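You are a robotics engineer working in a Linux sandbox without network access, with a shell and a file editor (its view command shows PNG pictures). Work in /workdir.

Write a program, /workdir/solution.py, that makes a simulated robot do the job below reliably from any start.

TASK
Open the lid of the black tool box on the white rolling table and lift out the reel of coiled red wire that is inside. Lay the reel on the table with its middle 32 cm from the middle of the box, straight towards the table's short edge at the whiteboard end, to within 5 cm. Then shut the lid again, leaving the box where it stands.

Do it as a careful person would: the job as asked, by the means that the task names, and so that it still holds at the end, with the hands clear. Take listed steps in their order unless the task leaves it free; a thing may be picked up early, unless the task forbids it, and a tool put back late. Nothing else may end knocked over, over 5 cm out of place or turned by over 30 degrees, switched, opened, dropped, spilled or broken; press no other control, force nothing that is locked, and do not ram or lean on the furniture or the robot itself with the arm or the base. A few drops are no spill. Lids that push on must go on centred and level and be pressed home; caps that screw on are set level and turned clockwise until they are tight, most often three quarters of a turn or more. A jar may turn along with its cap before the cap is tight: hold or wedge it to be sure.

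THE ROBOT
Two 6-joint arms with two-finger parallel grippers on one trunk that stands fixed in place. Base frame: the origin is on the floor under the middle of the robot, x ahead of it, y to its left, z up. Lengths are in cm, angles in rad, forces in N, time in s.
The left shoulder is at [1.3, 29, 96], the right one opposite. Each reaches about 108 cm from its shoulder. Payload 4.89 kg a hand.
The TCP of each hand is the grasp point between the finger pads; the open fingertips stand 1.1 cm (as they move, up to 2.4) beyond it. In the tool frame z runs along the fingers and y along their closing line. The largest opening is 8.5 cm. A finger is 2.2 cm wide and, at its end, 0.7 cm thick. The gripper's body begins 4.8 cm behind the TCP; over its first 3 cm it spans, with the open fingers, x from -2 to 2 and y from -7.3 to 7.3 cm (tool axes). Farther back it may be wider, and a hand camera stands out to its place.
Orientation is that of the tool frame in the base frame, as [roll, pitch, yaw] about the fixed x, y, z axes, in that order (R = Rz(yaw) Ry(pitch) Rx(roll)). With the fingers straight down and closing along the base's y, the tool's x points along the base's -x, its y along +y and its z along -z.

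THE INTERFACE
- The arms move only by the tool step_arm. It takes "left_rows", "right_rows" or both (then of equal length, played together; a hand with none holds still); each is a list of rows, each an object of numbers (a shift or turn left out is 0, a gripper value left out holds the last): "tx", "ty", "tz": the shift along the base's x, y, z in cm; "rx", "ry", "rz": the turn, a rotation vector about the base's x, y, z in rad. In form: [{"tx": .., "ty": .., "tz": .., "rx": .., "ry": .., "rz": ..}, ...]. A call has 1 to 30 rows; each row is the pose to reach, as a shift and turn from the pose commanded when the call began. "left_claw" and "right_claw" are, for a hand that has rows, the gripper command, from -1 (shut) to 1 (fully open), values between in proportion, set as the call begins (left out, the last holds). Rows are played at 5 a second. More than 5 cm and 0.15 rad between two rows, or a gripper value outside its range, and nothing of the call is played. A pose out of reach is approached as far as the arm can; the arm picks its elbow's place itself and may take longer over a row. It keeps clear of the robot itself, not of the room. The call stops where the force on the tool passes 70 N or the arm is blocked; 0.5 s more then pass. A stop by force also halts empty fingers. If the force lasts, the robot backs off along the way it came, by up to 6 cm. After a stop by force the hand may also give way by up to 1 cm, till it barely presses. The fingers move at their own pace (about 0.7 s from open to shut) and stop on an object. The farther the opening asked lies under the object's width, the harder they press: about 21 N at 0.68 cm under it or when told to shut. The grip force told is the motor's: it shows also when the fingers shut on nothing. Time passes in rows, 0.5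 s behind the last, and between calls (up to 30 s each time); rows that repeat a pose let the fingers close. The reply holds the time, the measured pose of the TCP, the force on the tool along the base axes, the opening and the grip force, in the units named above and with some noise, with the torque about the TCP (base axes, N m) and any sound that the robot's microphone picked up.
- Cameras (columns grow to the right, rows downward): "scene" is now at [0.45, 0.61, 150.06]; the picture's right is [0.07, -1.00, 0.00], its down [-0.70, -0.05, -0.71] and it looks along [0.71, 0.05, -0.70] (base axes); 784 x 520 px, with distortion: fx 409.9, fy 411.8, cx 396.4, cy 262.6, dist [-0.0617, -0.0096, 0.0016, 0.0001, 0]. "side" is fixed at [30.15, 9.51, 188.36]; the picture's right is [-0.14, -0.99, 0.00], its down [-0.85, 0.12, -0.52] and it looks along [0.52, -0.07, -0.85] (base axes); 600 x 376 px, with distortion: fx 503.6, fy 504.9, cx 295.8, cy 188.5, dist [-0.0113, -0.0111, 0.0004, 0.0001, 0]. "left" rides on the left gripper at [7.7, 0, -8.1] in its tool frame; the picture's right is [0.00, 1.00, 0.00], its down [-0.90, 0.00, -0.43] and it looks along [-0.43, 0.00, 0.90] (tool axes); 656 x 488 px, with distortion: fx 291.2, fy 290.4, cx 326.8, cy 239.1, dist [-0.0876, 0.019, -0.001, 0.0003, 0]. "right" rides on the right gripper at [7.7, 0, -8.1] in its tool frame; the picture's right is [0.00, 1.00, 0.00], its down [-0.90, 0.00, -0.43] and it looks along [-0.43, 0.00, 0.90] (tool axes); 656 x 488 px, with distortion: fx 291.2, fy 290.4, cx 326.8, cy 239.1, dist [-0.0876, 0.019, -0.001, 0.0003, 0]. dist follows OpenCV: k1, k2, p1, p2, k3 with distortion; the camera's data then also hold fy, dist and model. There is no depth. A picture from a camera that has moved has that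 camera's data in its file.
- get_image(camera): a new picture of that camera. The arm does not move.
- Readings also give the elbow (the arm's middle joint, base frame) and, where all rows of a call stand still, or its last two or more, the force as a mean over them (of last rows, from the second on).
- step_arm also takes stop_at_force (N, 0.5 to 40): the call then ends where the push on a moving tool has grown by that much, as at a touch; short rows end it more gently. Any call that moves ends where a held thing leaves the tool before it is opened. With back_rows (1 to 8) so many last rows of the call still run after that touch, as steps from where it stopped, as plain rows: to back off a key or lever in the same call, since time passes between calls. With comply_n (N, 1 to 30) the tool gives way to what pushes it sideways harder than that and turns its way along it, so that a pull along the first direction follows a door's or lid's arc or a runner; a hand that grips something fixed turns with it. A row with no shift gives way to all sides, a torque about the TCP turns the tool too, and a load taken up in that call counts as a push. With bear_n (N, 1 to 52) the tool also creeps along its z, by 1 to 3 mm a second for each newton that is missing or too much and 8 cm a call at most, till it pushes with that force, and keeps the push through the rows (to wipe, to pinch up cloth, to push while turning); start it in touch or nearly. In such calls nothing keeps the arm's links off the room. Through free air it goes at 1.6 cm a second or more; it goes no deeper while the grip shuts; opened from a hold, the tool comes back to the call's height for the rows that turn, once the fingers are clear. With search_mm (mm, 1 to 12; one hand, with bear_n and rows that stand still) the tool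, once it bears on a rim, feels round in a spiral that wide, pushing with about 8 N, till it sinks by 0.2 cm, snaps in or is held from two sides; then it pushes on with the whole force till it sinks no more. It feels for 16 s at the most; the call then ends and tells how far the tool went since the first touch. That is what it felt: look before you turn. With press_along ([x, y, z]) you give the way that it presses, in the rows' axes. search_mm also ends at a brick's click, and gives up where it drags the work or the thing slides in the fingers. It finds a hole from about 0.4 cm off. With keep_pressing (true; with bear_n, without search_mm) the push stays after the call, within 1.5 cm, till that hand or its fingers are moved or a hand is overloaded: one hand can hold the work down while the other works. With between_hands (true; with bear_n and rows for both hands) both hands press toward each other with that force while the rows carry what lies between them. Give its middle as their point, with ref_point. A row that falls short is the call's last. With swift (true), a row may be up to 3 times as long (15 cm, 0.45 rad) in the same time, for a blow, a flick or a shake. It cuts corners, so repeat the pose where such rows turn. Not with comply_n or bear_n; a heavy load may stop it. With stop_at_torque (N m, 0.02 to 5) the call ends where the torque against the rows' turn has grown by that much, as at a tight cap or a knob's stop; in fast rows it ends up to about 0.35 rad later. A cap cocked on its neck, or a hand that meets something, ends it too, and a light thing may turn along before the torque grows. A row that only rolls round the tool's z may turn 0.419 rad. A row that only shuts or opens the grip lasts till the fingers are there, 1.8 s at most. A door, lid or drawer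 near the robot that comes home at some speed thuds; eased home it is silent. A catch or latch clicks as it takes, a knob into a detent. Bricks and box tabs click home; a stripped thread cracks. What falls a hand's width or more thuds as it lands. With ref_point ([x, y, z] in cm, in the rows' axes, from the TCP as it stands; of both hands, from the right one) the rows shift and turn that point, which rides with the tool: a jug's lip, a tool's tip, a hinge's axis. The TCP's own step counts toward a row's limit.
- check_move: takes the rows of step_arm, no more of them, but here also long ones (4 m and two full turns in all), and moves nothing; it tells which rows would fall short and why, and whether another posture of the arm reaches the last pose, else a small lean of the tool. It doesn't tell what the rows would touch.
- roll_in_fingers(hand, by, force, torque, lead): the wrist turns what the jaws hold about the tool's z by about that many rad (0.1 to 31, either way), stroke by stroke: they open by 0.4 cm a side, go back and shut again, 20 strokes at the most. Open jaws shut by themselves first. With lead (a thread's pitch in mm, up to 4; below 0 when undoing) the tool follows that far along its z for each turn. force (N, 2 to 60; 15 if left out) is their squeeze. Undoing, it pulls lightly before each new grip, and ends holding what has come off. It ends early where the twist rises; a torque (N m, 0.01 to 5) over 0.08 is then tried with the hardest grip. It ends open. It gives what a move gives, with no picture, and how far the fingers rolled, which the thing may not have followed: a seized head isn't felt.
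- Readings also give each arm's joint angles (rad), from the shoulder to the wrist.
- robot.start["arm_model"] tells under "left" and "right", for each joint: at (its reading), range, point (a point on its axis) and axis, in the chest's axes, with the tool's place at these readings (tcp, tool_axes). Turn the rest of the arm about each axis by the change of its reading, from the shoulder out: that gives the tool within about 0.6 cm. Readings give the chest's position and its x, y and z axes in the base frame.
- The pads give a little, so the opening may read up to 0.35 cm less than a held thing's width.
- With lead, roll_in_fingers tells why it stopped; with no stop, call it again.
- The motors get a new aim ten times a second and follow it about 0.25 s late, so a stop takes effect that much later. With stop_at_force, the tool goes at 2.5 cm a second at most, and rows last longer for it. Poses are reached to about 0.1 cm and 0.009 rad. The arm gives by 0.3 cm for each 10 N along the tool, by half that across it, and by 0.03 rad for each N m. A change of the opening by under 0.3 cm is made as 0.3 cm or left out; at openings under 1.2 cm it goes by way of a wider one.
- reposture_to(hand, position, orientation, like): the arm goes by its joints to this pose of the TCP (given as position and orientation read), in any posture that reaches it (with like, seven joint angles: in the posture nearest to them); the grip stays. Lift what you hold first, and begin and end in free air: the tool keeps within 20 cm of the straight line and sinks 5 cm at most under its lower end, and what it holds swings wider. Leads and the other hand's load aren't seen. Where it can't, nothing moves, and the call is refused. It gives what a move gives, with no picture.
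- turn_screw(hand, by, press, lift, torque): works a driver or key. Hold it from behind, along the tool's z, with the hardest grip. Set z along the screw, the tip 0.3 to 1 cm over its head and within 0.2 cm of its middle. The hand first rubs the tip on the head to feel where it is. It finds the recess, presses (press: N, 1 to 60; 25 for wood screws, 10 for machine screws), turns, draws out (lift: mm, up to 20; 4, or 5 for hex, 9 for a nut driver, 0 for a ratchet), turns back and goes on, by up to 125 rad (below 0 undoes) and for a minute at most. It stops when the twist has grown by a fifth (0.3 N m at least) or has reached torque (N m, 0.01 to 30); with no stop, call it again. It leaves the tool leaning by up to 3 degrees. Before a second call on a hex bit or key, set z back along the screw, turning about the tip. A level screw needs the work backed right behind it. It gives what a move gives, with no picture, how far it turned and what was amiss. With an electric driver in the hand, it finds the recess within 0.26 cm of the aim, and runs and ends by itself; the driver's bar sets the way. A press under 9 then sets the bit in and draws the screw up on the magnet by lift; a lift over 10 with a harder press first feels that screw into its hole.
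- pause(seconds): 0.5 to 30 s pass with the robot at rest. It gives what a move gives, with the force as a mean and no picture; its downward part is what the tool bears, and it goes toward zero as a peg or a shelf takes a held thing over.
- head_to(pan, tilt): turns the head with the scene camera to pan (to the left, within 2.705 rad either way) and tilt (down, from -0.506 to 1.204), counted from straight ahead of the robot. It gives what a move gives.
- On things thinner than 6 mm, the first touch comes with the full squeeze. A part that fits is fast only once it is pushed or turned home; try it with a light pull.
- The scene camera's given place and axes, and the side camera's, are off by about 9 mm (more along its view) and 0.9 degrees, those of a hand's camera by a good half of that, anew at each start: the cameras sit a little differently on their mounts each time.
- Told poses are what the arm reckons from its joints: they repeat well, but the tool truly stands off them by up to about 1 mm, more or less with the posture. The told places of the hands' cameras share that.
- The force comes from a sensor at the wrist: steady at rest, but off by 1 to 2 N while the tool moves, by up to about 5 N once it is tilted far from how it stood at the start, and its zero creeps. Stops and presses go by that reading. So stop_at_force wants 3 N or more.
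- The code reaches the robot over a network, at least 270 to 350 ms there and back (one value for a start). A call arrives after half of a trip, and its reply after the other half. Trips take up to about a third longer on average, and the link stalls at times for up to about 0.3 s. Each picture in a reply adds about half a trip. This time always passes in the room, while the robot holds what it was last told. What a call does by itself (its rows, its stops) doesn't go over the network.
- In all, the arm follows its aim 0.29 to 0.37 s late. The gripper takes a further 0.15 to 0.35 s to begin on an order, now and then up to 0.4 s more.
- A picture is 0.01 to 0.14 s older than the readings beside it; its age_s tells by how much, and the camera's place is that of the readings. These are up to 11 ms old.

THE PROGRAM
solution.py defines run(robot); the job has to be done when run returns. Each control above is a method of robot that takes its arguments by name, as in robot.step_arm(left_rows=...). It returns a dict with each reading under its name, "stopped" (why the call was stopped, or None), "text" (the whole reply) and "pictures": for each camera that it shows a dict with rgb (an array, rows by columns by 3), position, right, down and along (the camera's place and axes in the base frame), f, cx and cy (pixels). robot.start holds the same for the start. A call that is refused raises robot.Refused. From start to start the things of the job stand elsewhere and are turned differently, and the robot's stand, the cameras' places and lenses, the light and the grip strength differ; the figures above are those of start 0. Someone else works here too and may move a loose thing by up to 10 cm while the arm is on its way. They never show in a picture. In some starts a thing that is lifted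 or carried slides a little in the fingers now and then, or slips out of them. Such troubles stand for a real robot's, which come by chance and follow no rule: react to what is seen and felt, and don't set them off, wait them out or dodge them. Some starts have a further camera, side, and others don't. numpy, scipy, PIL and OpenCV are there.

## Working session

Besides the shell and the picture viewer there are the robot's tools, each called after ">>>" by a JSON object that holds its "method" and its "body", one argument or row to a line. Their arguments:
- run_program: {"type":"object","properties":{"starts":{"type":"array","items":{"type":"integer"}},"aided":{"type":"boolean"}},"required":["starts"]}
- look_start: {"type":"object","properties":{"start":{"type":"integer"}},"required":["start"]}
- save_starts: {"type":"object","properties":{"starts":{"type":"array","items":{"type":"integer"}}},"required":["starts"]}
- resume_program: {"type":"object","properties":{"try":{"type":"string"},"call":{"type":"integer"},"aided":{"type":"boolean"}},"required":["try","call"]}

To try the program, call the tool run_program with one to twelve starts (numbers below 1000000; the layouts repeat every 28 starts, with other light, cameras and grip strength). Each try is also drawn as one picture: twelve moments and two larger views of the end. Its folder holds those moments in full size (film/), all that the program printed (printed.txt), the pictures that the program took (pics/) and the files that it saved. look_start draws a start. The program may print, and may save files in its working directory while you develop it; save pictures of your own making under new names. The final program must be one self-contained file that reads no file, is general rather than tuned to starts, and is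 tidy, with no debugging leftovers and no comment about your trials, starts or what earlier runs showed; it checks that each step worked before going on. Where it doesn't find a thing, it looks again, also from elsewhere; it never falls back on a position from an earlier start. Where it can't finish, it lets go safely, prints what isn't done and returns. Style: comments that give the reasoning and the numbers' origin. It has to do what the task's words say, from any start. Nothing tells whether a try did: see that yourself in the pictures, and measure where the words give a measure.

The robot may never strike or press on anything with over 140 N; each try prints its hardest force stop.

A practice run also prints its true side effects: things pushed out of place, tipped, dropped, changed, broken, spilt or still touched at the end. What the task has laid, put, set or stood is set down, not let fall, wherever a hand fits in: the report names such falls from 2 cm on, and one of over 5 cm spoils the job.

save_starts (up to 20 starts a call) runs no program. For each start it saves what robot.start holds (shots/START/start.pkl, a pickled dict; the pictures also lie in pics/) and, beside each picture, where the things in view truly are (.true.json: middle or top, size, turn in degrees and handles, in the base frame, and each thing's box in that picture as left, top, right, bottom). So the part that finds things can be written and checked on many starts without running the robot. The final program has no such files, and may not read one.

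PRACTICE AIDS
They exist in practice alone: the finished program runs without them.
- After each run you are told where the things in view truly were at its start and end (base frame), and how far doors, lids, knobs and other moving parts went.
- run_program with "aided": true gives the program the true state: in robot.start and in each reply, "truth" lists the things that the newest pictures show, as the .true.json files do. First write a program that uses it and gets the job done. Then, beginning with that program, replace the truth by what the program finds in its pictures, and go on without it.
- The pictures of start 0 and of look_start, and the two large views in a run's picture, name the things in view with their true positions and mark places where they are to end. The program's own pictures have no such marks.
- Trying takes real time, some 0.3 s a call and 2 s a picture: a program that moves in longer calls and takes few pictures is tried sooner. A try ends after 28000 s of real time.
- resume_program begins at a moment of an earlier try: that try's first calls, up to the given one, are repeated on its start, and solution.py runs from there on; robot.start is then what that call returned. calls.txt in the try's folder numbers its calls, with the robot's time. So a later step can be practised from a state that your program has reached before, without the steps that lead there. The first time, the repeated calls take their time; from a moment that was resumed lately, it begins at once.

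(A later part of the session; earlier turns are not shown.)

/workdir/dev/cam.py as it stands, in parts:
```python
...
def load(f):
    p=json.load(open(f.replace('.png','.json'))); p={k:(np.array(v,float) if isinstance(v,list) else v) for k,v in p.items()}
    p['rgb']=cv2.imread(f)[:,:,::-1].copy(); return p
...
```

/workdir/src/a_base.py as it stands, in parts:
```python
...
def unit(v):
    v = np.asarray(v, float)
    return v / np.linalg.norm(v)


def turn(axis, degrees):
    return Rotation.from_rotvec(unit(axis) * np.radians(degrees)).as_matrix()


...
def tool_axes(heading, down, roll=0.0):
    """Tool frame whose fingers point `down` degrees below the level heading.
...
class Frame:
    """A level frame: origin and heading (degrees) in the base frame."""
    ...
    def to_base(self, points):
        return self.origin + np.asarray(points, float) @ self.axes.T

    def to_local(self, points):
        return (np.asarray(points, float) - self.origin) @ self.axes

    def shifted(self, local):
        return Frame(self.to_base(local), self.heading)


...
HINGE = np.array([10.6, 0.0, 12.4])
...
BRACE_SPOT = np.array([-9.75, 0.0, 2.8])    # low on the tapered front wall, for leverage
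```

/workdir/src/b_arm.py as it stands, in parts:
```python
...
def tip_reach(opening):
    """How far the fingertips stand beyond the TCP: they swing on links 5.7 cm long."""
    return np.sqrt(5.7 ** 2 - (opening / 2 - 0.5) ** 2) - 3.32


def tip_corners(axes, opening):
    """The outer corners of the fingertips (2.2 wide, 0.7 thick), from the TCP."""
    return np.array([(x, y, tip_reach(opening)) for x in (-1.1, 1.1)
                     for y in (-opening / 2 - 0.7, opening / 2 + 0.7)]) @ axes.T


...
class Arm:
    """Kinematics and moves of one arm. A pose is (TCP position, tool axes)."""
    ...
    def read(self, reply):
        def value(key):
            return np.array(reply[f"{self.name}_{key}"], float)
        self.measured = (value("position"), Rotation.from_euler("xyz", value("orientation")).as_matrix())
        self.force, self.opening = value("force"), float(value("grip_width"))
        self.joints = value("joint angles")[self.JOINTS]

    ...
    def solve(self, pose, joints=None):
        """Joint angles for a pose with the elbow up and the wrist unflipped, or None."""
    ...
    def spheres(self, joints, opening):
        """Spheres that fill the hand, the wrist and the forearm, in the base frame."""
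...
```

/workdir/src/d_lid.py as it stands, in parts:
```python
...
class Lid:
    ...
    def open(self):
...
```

```bash
cd /workdir && for d in runs/01[0-4]*; do echo == $d; cat $d/printed.txt | cut -c1-220 | head -70; done
```

```text
== runs/010_start13
82 87.5 2 [  2.6  -0.3 -10.5] None 0.1 [10.8  0.  86.4] []
81 87.5 3.5 [  2.2   0.2 -10.4] None 0.1 [10.8  0.  86.4] []
80 88 4.9 [  1.4   0.1 -12.2] None 0.1 [10.7  0.1 86.3] []
80 89 4.9 [  1.4   0.2 -12.1] None 0.1 [10.6  0.  86.2] []
80 89 9.5 [-1.   0.5 -1.2] None -0.0 [10.8  0.  86.4] []
== runs/010_start16
82 87.5 2 [  3.7   0.3 -10.5] None 0.1 [10.8  0.  86.4] []
81 87.5 3.5 [  1.8  -0.1 -11. ] None 0.1 [10.9  0.  86.4] []
80 88 4.9 [  2.2   0.9 -13.8] None 0.1 [10.7  0.  86.3] []
80 89 4.9 [  1.2   0.1 -12.8] None 0.1 [10.6  0.1 86.2] []
80 89 9.5 [-1.  -0.4 -3.3] None -0.0 [11.  -0.1 86.4] []
== runs/010_start19
82 87.5 2 [  2.5  -0.2 -11.1] None 0.1 [10.8  0.  86.4] []
81 87.5 3.5 [  2.6   0.3 -10.3] None 0.1 [10.8  0.  86.4] []
80 88 4.9 [  1.3   0.2 -13.7] None 0.1 [10.7  0.  86.4] []
80 89 4.9 [  1.1   0.8 -15.4] None 0.1 [10.6  0.1 86.2] []
80 89 9.5 [  0.8  -0.2 -15.4] None 0.1 [10.6  0.  86.2] []
== runs/010_start26
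82 87.5 2 [  2.9  -0.1 -11. ] None 0.1 [10.8  0.  86.4] []
81 87.5 3.5 [  2.6   0.  -11.6] None 0.1 [10.7  0.  86.4] []
80 88 4.9 [  1.5  -1.  -13.5] None 0.1 [10.7  0.1 86.3] []
80 89 4.9 [  2.5  -0.3 -12.4] None 0.1 [10.7  0.1 86.2] []
80 89 9.5 [ 0.2  0.4 -2. ] None -0.0 [11.3  0.  86.4] []
== runs/011_start20
left t 7.8 pos [39.75, -0.12, 118.34] err [-0.04 -0.05  0.01] F [0.4, -1.0, 0.1] T [0.08, 0.05, -0.08] w 0.0 15.7 stop None []
left t 9.6 pos [39.77, -0.08, 118.35] err [-0.02 -0.01  0.02] F [-0.1, -1.5, 0.4] T [0.14, -0.03, -0.11] w 0.0 15.2 stop None []
[-3.142, -0.497, 3.138] [0.531, 0.307, 0.0, 1.075, 0.942, 1.328, 0.473]
left t 14.1 pos [39.78, -0.07, 118.36] err [-0.01 -0.    0.03] F [-0.8, -1.2, 0.1] T [0.12, -0.11, -0.11] w 0.0 15.5 stop None []
left t 15.9 pos [39.78, -0.08, 118.37] err [-0.01 -0.01  0.04] F [-0.5, -1.4, 0.1] T [0.15, -0.08, -0.11] w 0.0 15.5 stop None []
[-2.642, -0.002, 1.572] [0.531, 0.307, 0.0, 1.073, 0.942, 1.328, -1.093]
== runs/012_start13
lead [ 2.39  0.54 -1.13] -1.0499999999999996
right t 11.2 pos [65.94, 1.1, 89.97] err [-0.03 -0.01  0.04] F [0.5, 0.8, 3.0] T [-0.33, 0.29, 0.07] w 0.0 26.0 stop None []
right t 13.0 pos [72.28, 8.42, 77.95] err [-0.03 -0.04  0.02] F [0.3, 1.2, 3.5] T [-0.41, 0.32, 0.01] w 0.0 26.6 stop None []
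right t 14.8 pos [72.26, 12.48, 77.95] err [-0.05  0.02  0.02] F [0.5, 0.8, 3.0] T [-0.33, 0.29, 0.07] w 0.0 27.0 stop None []
left t 19.4 pos [72.6, 13.29, 86.94] err [-0.01  0.02 -0.06] F [-1.8, 1.3, -1.5] T [-0.17, -0.14, -0.22] w 0.81 32.6 stop None []
touch [-9.35  0.   76.8 ] [ 6.   0.2 -0.7] [-4.4  0.6 -0.3]
0 [ 9.  -0.4 -2.5] [-6.9  0.   0.2] [ 0.07  0.02 -0.04] [ 0.21 -0.01  0.02] 0.81 []
1 [ 9.3 -0.4 -3. ] [-10.   0.   2.] [ 0.07  0.02 -0.04] [ 0.21 -0.01  0.01] 0.81 []
2 [11.6 -0.8 -6. ] [-10.2  -0.3   2. ] [ 0.07  0.02 -0.02] [ 0.21 -0.01  0.01] 0.81 []
3 [12.6 -0.7 -5.6] [-12.3   0.1   2.4] [ 0.09  0.03 -0.02] [ 0.23 -0.01  0.01] 0.81 []
4 [15.   1.5 -8.1] [-13.5  -0.5   4.3] [0.08 0.03 0.02] [ 0.23 -0.01  0.01] 0.81 []
5 [17.7  1.1 -8.7] [-16.1  -1.    4.5] [0.08 0.03 0.02] [ 0.23 -0.01  0.01] 0.81 []
6 [ 17.2   1.  -10.9] [-16.4  -1.2   4.6] [0.08 0.03 0.04] [ 0.23 -0.01  0.01] 0.81 []
7 [ 20.8   1.6 -10.9] [-19.2  -1.5   6.6] [0.1  0.05 0.04] [0.26 0.   0.02] 0.81 []
8 [19.3  0.8 -1.7] [-21.1  -2.    5.9] [-0.04  0.05  0.8 ] [0.22 0.   0.02] 0.81 []
== runs/012_start26
lead [ 2.39  0.54 -1.13] -1.0499999999999996
right t 11.4 pos [62.33, 6.06, 89.97] err [-0.04 -0.05  0.04] F [-1.9, 1.0, 0.0] T [-0.08, -0.12, -0.24] w 0.0 17.8 stop None []
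right t 13.2 pos [68.72, 13.43, 77.95] err [ 0.01 -0.03  0.02] F [-2.2, 0.9, 0.0] T [-0.1, -0.14, -0.24] w 0.0 18.4 stop None []
right t 15.0 pos [68.72, 17.48, 77.94] err [0.01 0.02 0.01] F [-2.3, 0.4, -0.1] T [-0.05, -0.15, -0.21] w 0.0 17.6 stop None []
left t 19.9 pos [68.95, 18.28, 87.03] err [-0.06  0.01  0.03] F [-7.9, -2.3, 1.4] T [-0.07, 0.0, 0.64] w 0.8 22.9 stop None []
touch [-9.35  0.   76.8 ] [2.5 1.2 0.3] [-4.6  0.7 -0.2]
0 [6.1 0.5 0.2] [-6.2  0.4  1.6] [ 0.01 -0.    0.04] [0.2  0.02 0.04] 0.8 []
1 [6.2 0.6 0.2] [-8.8  0.2  1.8] [ 0.01 -0.    0.04] [0.2  0.02 0.05] 0.8 []
2 [ 9.  -0.1 -5.3] [-8.7  0.4  2. ] [ 0.01 -0.    0.05] [0.2  0.02 0.05] 0.8 []
3 [ 9.5  0.1 -5.3] [-10.9   0.4   2.2] [0.02 0.01 0.05] [0.23 0.03 0.04] 0.8 []
4 [11.9 -0.6 -7.6] [-11.9   0.1   4. ] [0.03 0.01 0.06] [0.23 0.03 0.03] 0.8 []
5 [15.1 -1.  -8.1] [-14.4   0.1   4.4] [0.03 0.02 0.07] [0.24 0.04 0.03] 0.8 []
6 [ 15.5   1.4 -10.5] [-16.7  -0.1   4.8] [0.05 0.02 0.08] [0.27 0.04 0.03] 0.8 []
7 [ 18.2   0.8 -10.9] [-17.6  -0.5   6.5] [0.05 0.02 0.09] [0.27 0.04 0.03] 0.8 []
8 [ 19.4   0.3 -13.2] [-17.7  -0.4   6.8] [0.01 0.02 0.11] [0.27 0.04 0.03] 0.8 []
9 [ 18.9   1.4 -13.9] [-18.9  -1.6   6.7] [-0.09  0.07  0.12] [0.35 0.08 0.02] 0.8 []
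10 [18.1  0.8  1.2] [-17.8   0.7   5.9] [-0.18  0.09  0.83] [0.4  0.1  0.02] 0.8 []
== runs/013_start18
(array([3.1, 0.2, 1. ]), array([-5.8,  0.9, -0.1]))
0 [ 4.7 -1.6 -1.3] [-8.3 -0.7  0.9]
1 [ 6.4 -1.3 -3.2] [-8.5 -0.9  1. ]
2 [ 6.7 -1.6 -5.3] [-9.4  0.6  2.5]
3 [ 9.3 -0.9 -7.1] [-12.3  -0.3   3.1]
4 [12.5 -0.7 -7.1] [-12.8  -0.4   3.2]
5 [12.5 -0.4 -4.6] [-14.7  -1.3   3.7]
6 [15.4  0.5 -2.1] [-15.7  -1.7   5.2]
{'name': 'tool box lid', 'centre': [81.7, 18.0, 91.1], 'handles': [[71.0, 18.0, 87.8]], 'moves': 'turns', 'axis': [0.0, 1.0, 0.0], 'pivot': [92.3, 18.0, 86.4], 'now': 2.0, 'shut_open': [0.0, 105.0]}
5 4.5 F lid [-2.51 -1.7  -2.33] w 0.81 [0. 0. 0.] None
10 9.5 F lid [-0.52 -1.1  -2.83] w 0.81 [0. 0. 0.] None
15 14.4 F lid [ 0.96 -3.8  -3.57] w 0.81 [0. 0. 0.] None
20 19.2 F lid [-0.25 -2.6  -3.71] w 0.81 [0.1 0.  0. ] None
25 24.3 F lid [-2.04 -0.1  -4.15] w 0.84 [ 0.2 -0.1  0. ] None
30 29.1 F lid [-0.32 -0.5  -4.45] w 0.87 [ 0.3 -0.1  0. ] None
40 39.0 F lid [-1.87 -1.2  -2.75] w 0.87 [ 0.6 -0.2  0. ] None
50 49.0 F lid [ 0.51 -0.9  -1.73] w 0.0 [ 1.2 -0.2  0. ] stopped in row 4 (left hand): the held thing left the tool; the commanded pose is now the measured one
60 59.7 F lid [-8.28 -3.2  -0.53] w 0.0 [ 1.2 -0.2  0. ] None
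70 105.0 F lid [ 0.82 -0.8  -0.09] w 0.0 [ 1.2 -0.2  0. ] None
80 105.0 F lid [ 0.86 -0.8   0.26] w 0.0 [ 1.2 -0.2  0. ] None
90 105.0 F lid [ 0.3 -0.9  0.2] w 0.0 [ 1.2 -0.2  0. ] None
100 105.0 F lid [ 0.83 -0.8   0.45] w 0.0 [ 1.2 -0.2  0. ] None
104 105.0 F lid [ 0.19 -1.8  -2.01] w 0.0 [ 1.5 -0.2  0. ] None
left t 71.7 pos [97.31, 18.24, 106.81] err [ 0.01 -0.03 -0.07] F [0.4, 1.2, 4.9] T [0.18, 0.69, -0.17] w 4.29 0.0 stop None []
left t 73.2 pos [87.27, 18.3, 106.77] err [-0.03  0.03 -0.11] F [1.2, 1.2, 5.0] T [0.2, 0.72, -0.22] w 4.29 0.0 stop None []
{'name': 'tool box lid', 'centre': [100.3, 17.7, 95.7], 'handles': [[99.5, 17.7, 106.9]], 'moves': 'turns', 'axis': [0.01, 1.0, 0.0], 'pivot': [93.5, 17.8, 86.4], 'now': 105.0, 'shut_open': [0.0, 105.0]}
left t 77.5 pos [75.64, 13.0, 104.05] err [0.04 0.   0.05] F [0.0, 0.0, 1.8] T [0.0, 0.13, -0.01] w 8.52 0.0 stop None []
[{'name': 'tool box lid', 'centre': [100.3, 17.7, 95.7], 'handles': [[99.5, 17.7, 106.9]], 'moves': 'turns', 'axis': [0.01, 1.0, 0.0], 'pivot': [93.5, 17.8, 86.4], 'now': 105.0, 'shut_open': [0.0, 105.0]}, {'name': 'wire
left t 79.5 pos [79.6, 9.98, 93.98] err [ 0.   -0.02 -0.02] F [-0.4, 0.1, 0.8] T [-0.03, -0.01, 0.0] w 8.52 0.0 stop None []
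== runs/014_start18
into cavity tip [-18.5   7.    3.5] F [ 0.62 -0.5   0.38] i 7
inner wall tip [-19.5   7.    1. ] F [3.34 0.29 0.27] i 3
left t 121.5 pos [97.78, 24.84, 106.78] err [-0.05  0.08 -0.01] F [0.1, 1.7, 4.4] T [-0.03, 0.93, -0.26] w 0.48 32.5 stop None []
7 1.2 [-0.1   0.    0.39] [ 0.02  0.08 -0.05]
left t 133.5 pos [98.16, 17.82, 106.94] err [0.01 0.07 0.25] F [2.1, 1.2, 8.5] T [-0.04, 0.71, -0.24] w 1.17 33.6 stop None []
0 1.6 [-4.31 -0.38  1.02] [-0.25  0.07 -0.06]
left t 144.8 pos [99.42, 17.81, 106.53] err [-0.08  0.07  0.2 ] F [1.5, 1.2, 8.5] T [-0.03, 1.05, -0.2] w 1.23 33.6 stop None []
0 3 [-4.45 -0.58  0.78] [-0.18  0.07 -0.13]
{'name': 'tool box lid', 'centre': [100.3, 17.7, 95.7], 'handles': [[99.5, 17.7, 106.9]], 'moves': 'turns', 'axis': [0.01, 1.0, 0.0], 'pivot': [93.5, 17.8, 86.4], 'now': 105.0, 'shut_open': [0.0, 105.0]}
```

```bash
cd /workdir && cat dev/mont.py dev/cam.py dev/t_coarse.py | head -120; ls runs/013_start18/pics | tail -20; python3 dev/mont.py /tmp/m.png 2 760 runs/013_start18/pics/054_left.png runs/013_start18/pics/057_left.png start0/pics/000_scene.png start0/pics/000_side.png
```

```text
import sys,cv2,numpy as np
out,cols,w=sys.argv[1],int(sys.argv[2]),int(sys.argv[3])
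ims=[]
for f in sys.argv[4:]:
    im=cv2.imread(f); h=int(w*0.72); s=min(w/im.shape[1],h/im.shape[0]); im=cv2.resize(im,None,fx=s,fy=s,interpolation=cv2.INTER_AREA if s<1 else cv2.INTER_CUBIC)
    c=np.zeros((h,w,3),np.uint8); c[:im.shape[0],:im.shape[1]]=im[:h,:w]
    cv2.putText(c,'/'.join(f.split('/')[-3::2]),(5,15),0,0.5,(0,255,255),1); ims.append(c)
while len(ims)%cols: ims.append(np.zeros_like(ims[0]))
cv2.imwrite(out,np.vstack([np.hstack(ims[i:i+cols]) for i in range(0,len(ims),cols)]))
import json,cv2,numpy as np
np.set_printoptions(precision=2, suppress=True, linewidth=160)
def load(f):
    p=json.load(open(f.replace('.png','.json'))); p={k:(np.array(v,float) if isinstance(v,list) else v) for k,v in p.items()}
    p['rgb']=cv2.imread(f)[:,:,::-1].copy(); return p
def KR(p):
    return np.array([[p['f'],0,p['cx']],[0,p.get('fy',p['f']),p['cy']],[0,0,1.]]),np.array([p['right'],p['down'],p['along']])
def proj(p,X):
    K,R=KR(p); Y=(np.asarray(X,float).reshape(-1,3)-p['position'])@R.T
    return cv2.projectPoints(Y,np.zeros(3),np.zeros(3),K,p['dist'])[0].reshape(-1,2)
def ray(p,uv):
    K,R=KR(p); n=cv2.undistortPoints(np.asarray(uv,float).reshape(-1,1,2),K,p['dist']).reshape(-1,2)
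    d=np.c_[n,np.ones(len(n))]@R; return d/np.linalg.norm(d,axis=1)[:,None]
def tri(*obs):
    A=np.zeros((3,3));b=np.zeros(3)
    for p,uv in obs:
        d=ray(p,uv)[0]; M=np.eye(3)-np.outer(d,d); A+=M;b+=M@p['position']
    X=np.linalg.solve(A,b); return X,[np.round(proj(p,X)[0]-uv,1).tolist() for p,uv in obs]
def onplane(p,uv,n,k):
    d=ray(p,uv); n=np.asarray(n,float); return p['position']+d*((k-p['position']@n)/(d@n))[:,None]
def crop(p,x0,y0,x1,y1,s,gain=1):
    im=p['rgb'][y0:y1,x0:x1,::-1].astype(float)
    im=(255*np.clip(im*gain/255,0,1)**0.8).astype(np.uint8)
    im=cv2.resize(im,None,fx=s,fy=s,interpolation=cv2.INTER_CUBIC)
    for x in range((x0+19)//20*20,x1,20): cv2.putText(im,str(x),(int((x-x0+.5)*s),10),0,0.35,(0,255,255),1); cv2.line(im,(int((x-x0+.5)*s),0),(int((x-x0+.5)*s),14),(0,255,255))
    for y in range((y0+9)//10*10,y1,10): cv2.putText(im,str(y),(0,int((y-y0+.5)*s)),0,0.35,(0,255,255),1); cv2.line(im,(0,int((y-y0+.5)*s)),(30,int((y-y0+.5)*s)),(0,255,255))
    return im
import sys,pickle,json,time
TABLE_HEIGHT=74.
exec(open('src/a_base.py').read()+open('src/c_vision.py').read())
np.set_printoptions(precision=2,suppress=True)
for i in range(28):
    st=pickle.load(open(f'shots/{i}/start.pkl','rb')); t=json.load(open(f'shots/{i}/pics/000_scene.true.json'))['things'][0]
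    a=unit(t['axis']); h=np.degrees(np.arctan2(-a[0],a[1])); T=Frame([*t['centre'][:2],74],h).shifted([0.1,0,0])
    v=View(st['pictures']['scene']); t0=time.time(); b=search_box(v)
    print(i,None if b is None else (T.to_local(b.origin)[:2],round(b.heading-h,1),round(outline_contrast(v,b,3),2),round(float(clasp_contrast(v,b)),2)),round(time.time()-t0,1))
037_scene.json
037_scene.png
039_scene.json
039_scene.png
041_scene.json
041_scene.png
043_scene.json
043_scene.png
045_scene.json
045_scene.png
047_scene.json
047_scene.png
049_scene.json
049_scene.png
052_scene.json
052_scene.png
054_left.json
054_left.png
057_left.json
057_left.png
```

View /tmp/m.png

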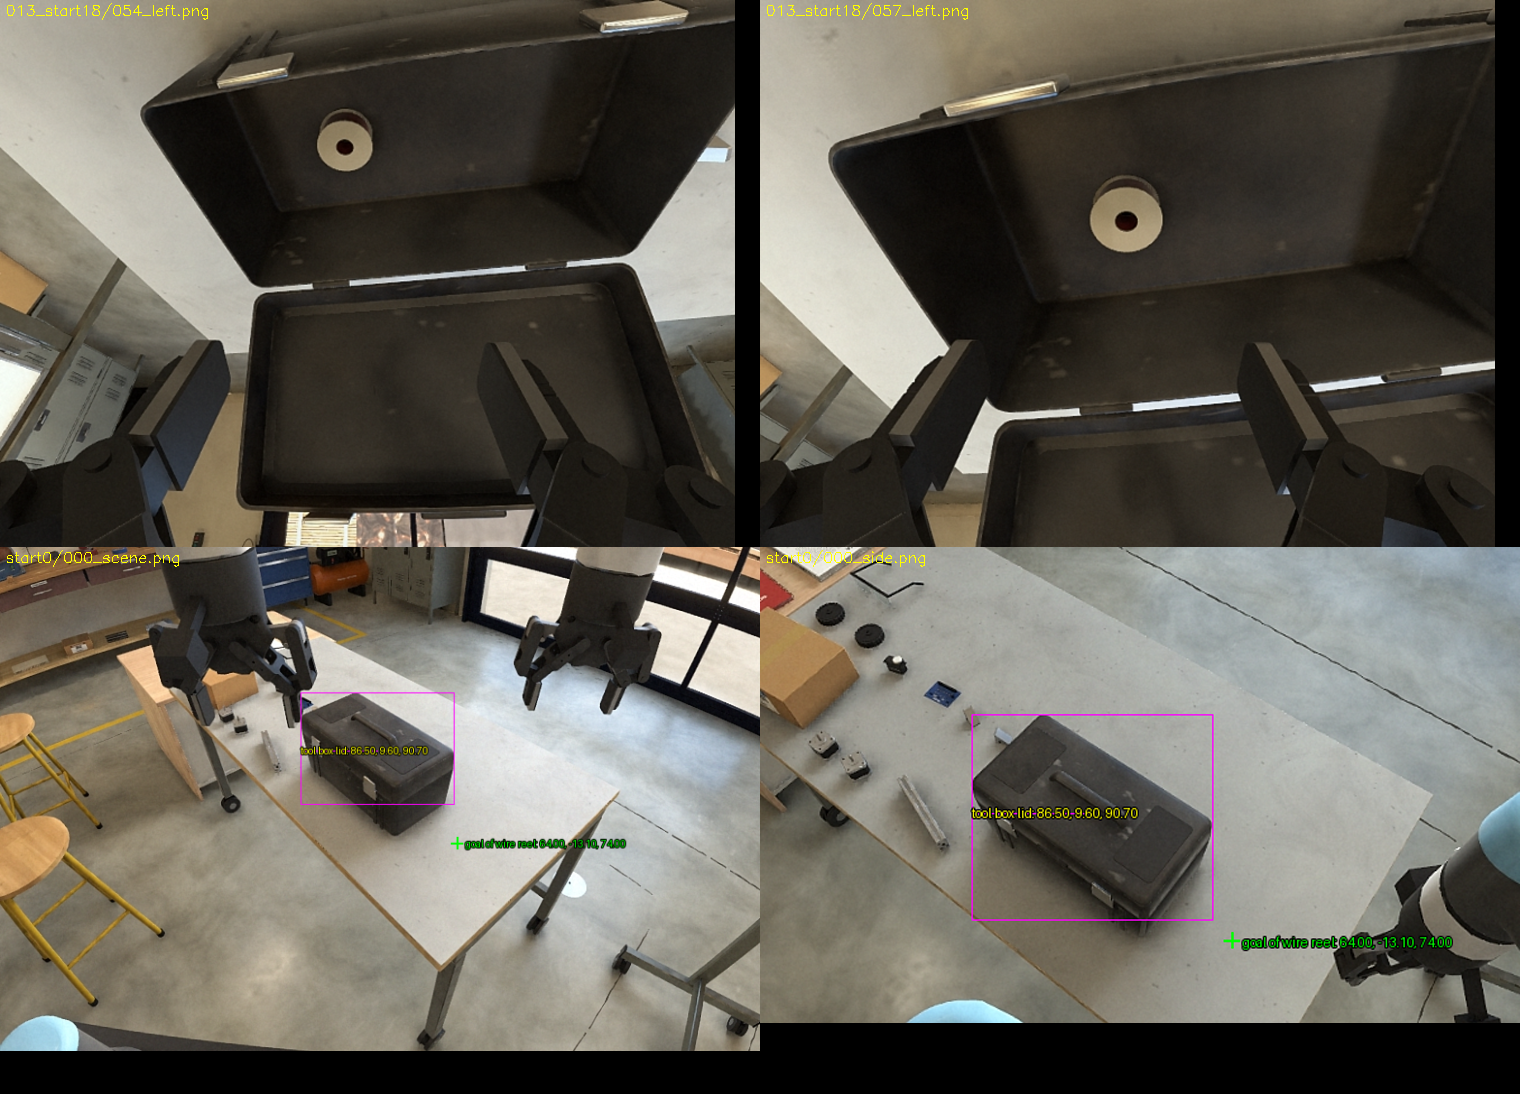

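```bash
cd /workdir && cat > dev/off.py <<'EOF'
import sys,pickle,json,time,glob,types
src=''.join(open(f).read() for f in sorted(glob.glob('/workdir/src/[a-e]*.py')))
exec(src)
np.set_printoptions(precision=2,suppress=True,linewidth=170)
def DBG(*a): pass
def layout(i):
    st=pickle.load(open(f'/workdir/shots/{i}/start.pkl','rb')); t=json.load(open(f'/workdir/shots/{i}/pics/000_scene.true.json'))['things'][0]
    a=unit(t['axis']); h=np.degrees(np.arctan2(-a[0],a[1])); T=Frame([*t['centre'][:2],74],h).shifted([0.1,0,0])
    rb=types.SimpleNamespace(start=st)
    return T,Arm(rb,'left'),Arm(rb,'right')
EOF
cat > dev/t_reach.py <<'EOF'
exec(open('/workdir/dev/off.py').read())
def fp(box,side,tip,deg,lag,op,slant):
    ax=tool_axes(box.heading+slant,0,90*side)
    lead=np.max(tip_corners(ax,op)@box.back); mid=(tip_reach(op)*ax[:,2])@box.left
    tp=turn(box.left,deg-lag)
    return box.to_base(HINGE+turn([0,1,0],deg)@np.array(tip,float))-tp@(lead*box.back+mid*box.left),tp@ax
for i in range(28):
    box,L,R=layout(i)
    s=f'{i:2d} {box.origin[:2]} {box.heading:4.0f} '
    for arm in (L,R):
        s+=' | '+arm.name[0]
        for slant in (-20,0):
            s+=f' s{slant}:'
            q=[arm.solve(fp(box,arm.side,[-21,0,.6],d,0,.8,slant*arm.side)) for d in (0,25,50)]
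            s+=' lip '+('----' if any(x is None for x in q) else '%.2f'%min(min(x[2],x[4]) for x in q))
            best=None
            for p in range(0,60,5):
                x=arm.solve(fp(box,arm.side,[-20.5,0,1.5],105,105-p,1.2,slant*arm.side))
                if x is not None: best=p
            s+=f' p{best}'
    print(s)
EOF
python3 dev/t_reach.py
```

```text
 0 [86.57  9.53]  -45  | l s-20: lip 0.23 p35 s0: lip 0.65 p45 | r s-20: lip ---- p45 s0: lip ---- pNone
 1 [85.  32.2]   -0  | l s-20: lip 0.92 p55 s0: lip 1.48 p55 | r s-20: lip ---- pNone s0: lip ---- pNone
 2 [88.6 13. ]   -0  | l s-20: lip 1.29 p50 s0: lip 1.35 p45 | r s-20: lip 0.94 pNone s0: lip 0.65 pNone
 3 [80.77  8.33]  -45  | l s-20: lip 0.23 p50 s0: lip 0.66 p55 | r s-20: lip ---- p55 s0: lip ---- p25
 4 [81.27  7.83]  -45  | l s-20: lip 0.24 p50 s0: lip 0.67 p55 | r s-20: lip ---- p55 s0: lip ---- p25
 5 [86.67  9.53]  -45  | l s-20: lip 0.23 p35 s0: lip 0.65 p45 | r s-20: lip ---- p45 s0: lip ---- pNone
 6 [85.  23.4]   -0  | l s-20: lip 1.13 p55 s0: lip 1.60 p55 | r s-20: lip 0.71 pNone s0: lip ---- pNone
 7 [85.  28.1]   -0  | l s-20: lip 1.02 p55 s0: lip 1.58 p55 | r s-20: lip 0.43 pNone s0: lip ---- pNone
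 8 [85.27 10.93]  -45  | l s-20: lip 0.20 p40 s0: lip 0.62 p50 | r s-20: lip ---- p50 s0: lip ---- pNone
 9 [86.2 13. ]   -0  | l s-20: lip 1.29 p55 s0: lip 1.43 p50 | r s-20: lip 1.04 pNone s0: lip 0.77 pNone
10 [ 85.  -10.4]   -0  | l s-20: lip 1.15 p25 s0: lip 0.92 pNone | r s-20: lip 1.32 p55 s0: lip 1.42 p50
11 [85.   2.1]   -0  | l s-20: lip 1.40 p50 s0: lip 1.26 p40 | r s-20: lip 1.34 p45 s0: lip 1.17 p30
12 [85. -6.]   -0  | l s-20: lip 1.26 p40 s0: lip 1.06 pNone | r s-20: lip 1.36 p55 s0: lip 1.35 p45
13 [85.5 13. ]   -0  | l s-20: lip 1.29 p55 s0: lip 1.45 p50 | r s-20: lip 1.06 pNone s0: lip 0.80 pNone
14 [85.  -6.1]   -0  | l s-20: lip 1.25 p40 s0: lip 1.06 pNone | r s-20: lip 1.36 p55 s0: lip 1.35 p45
15 [90.  33.6]   -0  | l s-20: lip 0.93 p55 s0: lip 1.46 p50 | r s-20: lip ---- pNone s0: lip ---- pNone
16 [84.5 13. ]   -0  | l s-20: lip 1.29 p55 s0: lip 1.48 p55 | r s-20: lip 1.10 pNone s0: lip 0.85 pNone
17 [85.  25.4]   -0  | l s-20: lip 1.08 p55 s0: lip 1.61 p55 | r s-20: lip 0.60 pNone s0: lip ---- pNone
18 [81.7 18. ]   -0  | l s-20: lip 1.24 p55 s0: lip 1.64 p55 | r s-20: lip 1.05 pNone s0: lip 0.75 pNone
19 [85.  15.8]   -0  | l s-20: lip 1.26 p55 s0: lip 1.51 p55 | r s-20: lip 1.00 pNone s0: lip 0.70 pNone
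20 [82.3 18. ]   -0  | l s-20: lip 1.24 p55 s0: lip 1.62 p55 | r s-20: lip 1.03 pNone s0: lip 0.73 pNone
21 [85. -1.]   -0  | l s-20: lip 1.36 p45 s0: lip 1.19 p35 | r s-20: lip 1.40 p50 s0: lip 1.24 p40
22 [85.  18.4]   -0  | l s-20: lip 1.23 p55 s0: lip 1.54 p55 | r s-20: lip 0.91 pNone s0: lip 0.57 pNone
23 [81.6 18. ]   -0  | l s-20: lip 1.24 p55 s0: lip 1.64 p55 | r s-20: lip 1.05 pNone s0: lip 0.76 pNone
24 [85.   3.2]   -0  | l s-20: lip 1.39 p50 s0: lip 1.29 p40 | r s-20: lip 1.32 p45 s0: lip 1.14 p30
25 [84.7 13. ]   -0  | l s-20: lip 1.29 p55 s0: lip 1.48 p55 | r s-20: lip 1.09 pNone s0: lip 0.84 pNone
26 [81.9 18. ]   -0  | l s-20: lip 1.24 p55 s0: lip 1.63 p55 | r s-20: lip 1.04 pNone s0: lip 0.75 pNone
27 [85.  -0.7]   -0  | l s-20: lip 1.36 p45 s0: lip 1.20 p35 | r s-20: lip 1.39 p50 s0: lip 1.23 p40
```

```bash
cd /workdir && cat > dev/t_clear.py <<'EOF'
exec(open('/workdir/dev/off.py').read())
def fp(box,side,tip,deg,lag,op,slant):
    ax=tool_axes(box.heading+slant,0,90*side)
    lead=np.max(tip_corners(ax,op)@box.back); mid=(tip_reach(op)*ax[:,2])@box.left
    tp=turn(box.left,deg-lag)
    return box.to_base(HINGE+turn([0,1,0],deg)@np.array(tip,float))-tp@(lead*box.back+mid*box.left),tp@ax
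def bp(box,side,yaw,down,roll):
    axes = tool_axes(box.heading - yaw * side, down, roll * side)
    c = tip_corners(axes, 0)
    return box.to_base(BRACE_SPOT) - c[np.argmax(c @ box.back)], axes
def slab(p,lo,hi):
    d=np.maximum(np.array(lo)-p,p-np.array(hi)); return np.linalg.norm(np.maximum(d,0),axis=-1)+np.minimum(d.max(axis=-1),0)
def pair(a,b): return (np.linalg.norm(a[:,None,:3]-b[None,:,:3],axis=2)-a[:,None,3]-b[None,:,3]).min()
for i in (0,8,19,15):
    box,L,R=layout(i)
    for slant in (-20,-15,-10,-5,0):
        q=L.solve(fp(box,1,[-21,0,.6],0,0,3.6,slant)); A=L.spheres(q,3.6)
        s=f'{i} slant {slant} q5 {q[4]:.2f}'
        for yaw in (45,50,55):
            r=R.solve(bp(box,-1,yaw,30,60))
            if r is None: s+=' | none'; continue
            B=R.spheres(r,0); l=box.to_local(B[:,:3])
            s+=f' | {yaw}: hands {pair(A,B):.1f} box {(slab(l[4:],[-10,-20,0],[10,20,18])-B[4:,3]).min():.1f} table {(slab(l[4:],[-22.4,-47,-4],[50,99,0])-B[4:,3]).min():.1f} q {r[2]:.1f} {r[4]:.1f}'
        print(s)
EOF
python3 dev/t_clear.py
```

```text
0 slant -20 q5 0.23 | 45: hands 2.0 box -0.4 table 1.9 q 1.0 2.2 | 50: hands 2.2 box -0.2 table 1.9 q 1.0 2.1 | 55: hands 2.4 box 0.4 table 1.9 q 1.1 2.0
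0 slant -15 q5 0.33 | 45: hands 1.2 box -0.4 table 1.9 q 1.0 2.2 | 50: hands 2.0 box -0.2 table 1.9 q 1.0 2.1 | 55: hands 2.3 box 0.4 table 1.9 q 1.1 2.0
0 slant -10 q5 0.44 | 45: hands 0.5 box -0.4 table 1.9 q 1.0 2.2 | 50: hands 1.2 box -0.2 table 1.9 q 1.0 2.1 | 55: hands 1.9 box 0.4 table 1.9 q 1.1 2.0
0 slant -5 q5 0.54 | 45: hands -0.1 box -0.4 table 1.9 q 1.0 2.2 | 50: hands 0.4 box -0.2 table 1.9 q 1.0 2.1 | 55: hands 1.1 box 0.4 table 1.9 q 1.1 2.0
0 slant 0 q5 0.66 | 45: hands -0.3 box -0.4 table 1.9 q 1.0 2.2 | 50: hands -0.1 box -0.2 table 1.9 q 1.0 2.1 | 55: hands 0.4 box 0.4 table 1.9 q 1.1 2.0
8 slant -20 q5 0.20 | 45: hands 2.0 box -0.7 table 1.9 q 1.0 2.2 | 50: hands 2.2 box -0.5 table 1.9 q 1.0 2.1 | 55: hands 2.4 box 0.3 table 1.9 q 1.1 2.0
8 slant -15 q5 0.30 | 45: hands 1.2 box -0.7 table 1.9 q 1.0 2.2 | 50: hands 2.0 box -0.5 table 1.9 q 1.0 2.1 | 55: hands 2.3 box 0.3 table 1.9 q 1.1 2.0
8 slant -10 q5 0.41 | 45: hands 0.5 box -0.7 table 1.9 q 1.0 2.2 | 50: hands 1.2 box -0.5 table 1.9 q 1.0 2.1 | 55: hands 1.9 box 0.3 table 1.9 q 1.1 2.0
8 slant -5 q5 0.51 | 45: hands -0.1 box -0.7 table 1.9 q 1.0 2.2 | 50: hands 0.4 box -0.5 table 1.9 q 1.0 2.1 | 55: hands 1.1 box 0.3 table 1.9 q 1.1 2.0
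8 slant 0 q5 0.63 | 45: hands -0.3 box -0.7 table 1.9 q 1.0 2.2 | 50: hands -0.1 box -0.5 table 1.9 q 1.0 2.1 | 55: hands 0.4 box 0.3 table 1.9 q 1.1 2.0
19 slant -20 q5 1.31 | 45: hands 2.0 box 1.2 table 1.9 q 1.4 1.3 | 50: hands 2.2 box 0.9 table 1.9 q 1.4 1.2 | 55: hands 2.4 box 0.4 table 1.9 q 1.4 1.1
19 slant -15 q5 1.44 | 45: hands 1.2 box 1.2 table 1.9 q 1.4 1.3 | 50: hands 2.0 box 0.9 table 1.9 q 1.4 1.2 | 55: hands 2.3 box 0.4 table 1.9 q 1.4 1.1
19 slant -10 q5 1.58 | 45: hands 0.5 box 1.2 table 1.9 q 1.4 1.3 | 50: hands 1.1 box 0.9 table 1.9 q 1.4 1.2 | 55: hands 1.9 box 0.4 table 1.9 q 1.4 1.1
19 slant -5 q5 1.72 | 45: hands -0.1 box 1.2 table 1.9 q 1.4 1.3 | 50: hands 0.4 box 0.9 table 1.9 q 1.4 1.2 | 55: hands 1.1 box 0.4 table 1.9 q 1.4 1.1
19 slant 0 q5 1.85 | 45: hands -0.4 box 1.2 table 1.9 q 1.4 1.3 | 50: hands -0.1 box 0.9 table 1.9 q 1.4 1.2 | 55: hands 0.4 box 0.4 table 1.9 q 1.4 1.1
15 slant -20 q5 0.93 | 45: hands 2.0 box 1.2 table 1.9 q 0.6 1.5 | 50: hands 2.2 box 0.8 table 1.9 q 0.6 1.4 | 55: hands 2.4 box 0.4 table 1.9 q 0.6 1.3
15 slant -15 q5 1.06 | 45: hands 1.2 box 1.2 table 1.9 q 0.6 1.5 | 50: hands 2.0 box 0.8 table 1.9 q 0.6 1.4 | 55: hands 2.3 box 0.4 table 1.9 q 0.6 1.3
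15 slant -10 q5 1.19 | 45: hands 0.5 box 1.2 table 1.9 q 0.6 1.5 | 50: hands 1.2 box 0.8 table 1.9 q 0.6 1.4 | 55: hands 1.9 box 0.4 table 1.9 q 0.6 1.3
15 slant -5 q5 1.33 | 45: hands -0.0 box 1.2 table 1.9 q 0.6 1.5 | 50: hands 0.5 box 0.8 table 1.9 q 0.6 1.4 | 55: hands 1.1 box 0.4 table 1.9 q 0.6 1.3
15 slant 0 q5 1.46 | 45: hands -0.3 box 1.2 table 1.9 q 0.6 1.5 | 50: hands -0.1 box 0.8 table 1.9 q 0.6 1.4 | 55: hands 0.4 box 0.4 table 1.9 q 0.6 1.3
```

```bash
cd /workdir && cat > dev/t_clear2.py <<'EOF'
exec(open('/workdir/dev/t_clear.py').read().split('for i in (0,8')[0])
for i,slants in ((8,(-20,-15,-10)),(19,(-20,)),(15,(-20,)),(1,(-20,))):
    box,L,R=layout(i)
    for slant in slants:
        q=L.solve(fp(box,1,[-21,0,.6],0,0,3.6,slant)); A=L.spheres(q,3.6)
        la=box.to_local(A[:,:3])
        print(i,slant,'lip arm: box',(slab(la[4:],[-10.4,-20,0],[10,20,18])-A[4:,3]).min().round(1),'table',(slab(la[4:],[-22.4,-47,-4],[50,99,0])-A[4:,3]).min().round(1),'clutter',(slab(la,[-22,26,0],[50,99,7])-A[:,3]).min().round(1))
        res=[]
        for yaw,down,roll in itertools.product((35,40,45,50,55,60),(20,25,30,35,40,45),(30,45,60,75,90)):
            r=R.solve(bp(box,-1,yaw,down,roll))
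            if r is None: continue
            B=R.spheres(r,0); l=box.to_local(B[:,:3])
            db=slab(l[4:],[-10,-20,0],[10,20,18])-B[4:,3]; dt=slab(l[4:],[-22.4,-47,-4],[50,99,0])-B[4:,3]
            res.append((min(pair(A,B)-0.7,db.min(),dt.min()),yaw,down,roll,pair(A,B),db.min(),db.argmin()+4,dt.min(),dt.argmin()+4,r[2]))
        res.sort(reverse=True)
        for x in res[:5]: print('   ',np.array(x))
        print('   ',np.array([x for x in res if x[1:4]==(45,30,60)]))
EOF
python3 dev/t_clear2.py
```

```text
8 -20 lip arm: box 4.1 table 6.3 clutter 13.4
    [ 0.55 40.   25.   60.    1.58  0.55 28.    0.96 28.    0.84]
    [ 0.42 40.   25.   45.    1.74  0.42 28.    1.17 12.    0.84]
    [ 0.36 55.   25.   60.    2.93  0.42 28.    0.36 28.    1.04]
    [ 0.34 55.   30.   60.    2.39  0.34 28.    1.88  8.    1.07]
    [ 0.33 35.   30.   45.    1.03  0.68 28.    2.36 12.    0.81]
    [[-0.65 45.   30.   60.    1.96 -0.65 28.    1.88  8.    0.95]]
8 -15 lip arm: box 4.1 table 6.3 clutter 14.1
    [ 0.36 55.   25.   60.    2.83  0.42 28.    0.36 28.    1.04]
    [ 0.34 55.   30.   60.    2.28  0.34 28.    1.88  8.    1.07]
    [ 0.29 40.   25.   45.    0.99  0.42 28.    1.17 12.    0.84]
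    [ 0.26 40.   25.   30.    1.75  0.26 28.    0.3  12.    0.84]
    [ 0.25 35.   25.   75.    1.01  1.68 28.    0.25  8.    0.76]
    [[-0.65 45.   30.   60.    1.18 -0.65 28.    1.88  8.    0.95]]
8 -10 lip arm: box 4.1 table 6.3 clutter 15.0
    [ 0.36 55.   25.   60.    2.4   0.42 28.    0.36 28.    1.04]
    [ 0.34 55.   30.   60.    1.94  0.34 28.    1.88  8.    1.07]
    [ 0.26 40.   25.   30.    1.05  0.26 28.    0.3  12.    0.84]
    [ 0.25 40.   25.   75.    0.99  0.63 28.    0.25  8.    0.84]
    [ 0.07 40.   30.   90.    0.78  0.07 28.    0.72  8.    0.9 ]
    [[-0.65 45.   30.   60.    0.49 -0.65 28.    1.88  8.    0.95]]
19 -20 lip arm: box 4.1 table 6.3 clutter 8.0
    [ 1.18 45.   30.   60.    1.96  1.18  7.    1.89  8.    1.41]
    [ 1.05 45.   25.   45.    2.57  1.05  7.    1.12 28.    1.39]
    [ 1.05 40.   25.   45.    1.75  1.41  7.    1.17 12.    1.39]
    [ 1.03 35.   35.   30.    2.75  1.03  7.    1.2  12.    1.41]
    [ 0.99 45.   30.   75.    1.69  1.69 12.    1.15  8.    1.41]
    [[ 1.18 45.   30.   60.    1.96  1.18  7.    1.89  8.    1.41]]
15 -20 lip arm: box 4.1 table 6.3 clutter 13.2
    [ 1.16 45.   30.   60.    1.96  1.16  7.    1.88  8.    0.59]
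    [ 1.02 35.   35.   30.    2.74  1.02  7.    1.19 12.    0.58]
    [ 0.98 45.   30.   75.    1.68  1.67 12.    1.14  8.    0.6 ]
    [ 0.94 40.   30.   45.    1.64  1.06  7.    2.37 12.    0.55]
    [ 0.85 50.   30.   60.    2.2   0.85  7.    1.88  8.    0.6 ]
    [[ 1.16 45.   30.   60.    1.96  1.16  7.    1.88  8.    0.59]]
1 -20 lip arm: box 4.1 table 6.3 clutter 13.2
    [ 1.15 45.   30.   60.    1.96  1.15  7.    1.88  8.    0.89]
    [ 1.01 35.   35.   30.    2.74  1.01  7.    1.19 12.    0.88]
    [ 0.98 45.   30.   75.    1.68  1.67 12.    1.14  8.    0.89]
    [ 0.95 40.   30.   45.    1.65  1.05  7.    2.36 12.    0.86]
    [ 0.85 50.   30.   60.    2.2   0.85  7.    1.88  8.    0.9 ]
    [[ 1.15 45.   30.   60.    1.96  1.15  7.    1.88  8.    0.89]]
```

```bash
cd /workdir && cat > dev/t_clear2.py <<'EOF'
exec(open('/workdir/dev/t_clear.py').read().split('for i in (0,8')[0])
def boxd(l):
    sh=np.clip(0.05*(12.3-l[:,2]),0,0.62)
    d=np.c_[np.abs(l[:,0])-(10.4-sh-1.6),np.abs(l[:,1])-(20-sh-1.6)]
    h=np.linalg.norm(np.maximum(d,0),axis=1)+np.minimum(d.max(1),0)-1.6
    e=np.c_[h,l[:,2]-17.9]
    return np.linalg.norm(np.maximum(e,0),axis=1)+np.minimum(e.max(1),0)
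for i,slants in ((8,(-15,-10,-5,0)),(19,(-20,-10))):
    box,L,R=layout(i)
    cand=[]
    for yaw,down,roll in itertools.product(range(30,70,5),(20,25,30,35,40,45),range(-165,180,15)):
        r=R.solve(bp(box,-1,yaw,down,roll))
        if r is None: continue
        B=R.spheres(r,0); l=box.to_local(B[:,:3])
        db=boxd(l[4:])-B[4:,3]; dt=slab(l[4:],[-22.4,-47,-4],[50,99,0])-B[4:,3]
        cand.append((yaw,down,roll,B,db,dt,r))
    for slant in slants:
        q=L.solve(fp(box,1,[-21,0,.6],0,0,3.6,slant)); A=L.spheres(q,.8)
        print(i,slant)
        res=[(min(pair(A,B)-0.7,db.min(),dt.min()),yaw,down,roll,pair(A,B),db.min(),db.argmin()+4,dt.min(),dt.argmin()+4,r[2]) for yaw,down,roll,B,db,dt,r in cand]
        res.sort(reverse=True)
        for x in res[:6]: print('   ',np.array(x))
EOF
python3 dev/t_clear2.py
```

```text
8 -15
    [  0.83  60.    30.   -45.     1.56   0.83  14.     1.89  12.     1.12]
    [  0.72  55.    30.   -90.     1.59   1.25  28.     0.72   9.     1.08]
    [  0.68  50.    30.   165.     1.38   0.71  28.     2.35  28.     1.03]
    [  0.65  50.    30.   -75.     1.48   0.77  28.     0.65   9.     1.04]
    [  0.65  55.    30.   -75.     1.96   1.25  14.     0.65   9.     1.09]
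    [  0.61  60.    30.   -90.     2.37   0.61  14.     0.72   9.     1.13]
8 -10
    [  0.65  55.    30.   -75.     1.55   1.25  14.     0.65   9.     1.09]
    [  0.61  60.    30.   -90.     1.63   0.61  14.     0.72   9.     1.13]
    [ 0.5  50.   25.   60.    1.57  0.63 28.    0.5  28.    0.98]
    [  0.37  50.    30.   -75.     1.07   0.77  28.     0.65   9.     1.04]
    [ 0.37 50.   30.   75.    1.44  0.37 12.    1.14  8.    1.02]
    [ 0.36 55.   25.   60.    2.4   0.5   9.    0.36 28.    1.04]
8 -5
    [  0.42  55.    30.   -75.     1.12   1.25  14.     0.65   9.     1.09]
    [  0.36  60.    30.   -90.     1.06   0.61  14.     0.72   9.     1.13]
    [ 0.36 55.   25.   60.    1.55  0.5   9.    0.36 28.    1.04]
    [  0.3   60.    30.   -75.     1.6    0.3   14.     0.65   9.     1.14]
    [   0.28   45.     30.   -165.      0.98    0.3     8.      2.27   28.      1.  ]
    [ 0.27 45.   25.   30.    0.98  0.27 28.    0.3  12.    0.92]
8 0
    [  0.3   60.    30.   -75.     1.16   0.3   14.     0.65   9.     1.14]
    [ 0.2  50.   25.   75.    0.94  0.62 12.    0.2  28.    0.99]
    [ 0.09 55.   25.   60.    0.79  0.5   9.    0.36 28.    1.04]
    [  0.05  60.    25.   -75.     0.97   0.58  14.     0.05  24.     1.1 ]
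    [  0.04  60.    30.   -90.     0.74   0.61  14.     0.72   9.     1.13]
    [ -0.01  55.    30.   -75.     0.69   1.25  14.     0.65   9.     1.09]
19 -20
    [ 1.2  30.   35.   30.    1.97  1.36  7.    1.2  12.    1.4 ]
    [ 1.15 45.   30.   75.    2.22  1.48  7.    1.15  8.    1.41]
    [ 1.05 40.   25.   45.    1.75  1.23  7.    1.17 12.    1.39]
    [   0.99   35.     25.   -165.      2.13    1.75    6.      0.99   28.      1.39]
    [   0.97   40.     30.   -165.      1.67    1.01    6.      2.47   28.      1.41]
    [ 0.95 45.   30.   60.    1.96  0.95  9.    1.89  8.    1.41]
19 -10
    [  0.66  55.    30.   -75.     1.55   1.27  14.     0.66   9.     1.4 ]
    [  0.65  60.    25.   -60.     1.51   0.82  14.     0.65  28.     1.37]
    [  0.63  60.    30.   -90.     1.63   0.63  14.     0.73   9.     1.39]
    [ 0.61 50.   25.   60.    1.58  0.97  7.    0.61 28.    1.39]
    [  0.58  60.    25.   -75.     1.84   0.58  14.     0.95  28.     1.37]
    [ 0.53 45.   30.   90.    1.34  0.53 12.    0.72  8.    1.41]
```

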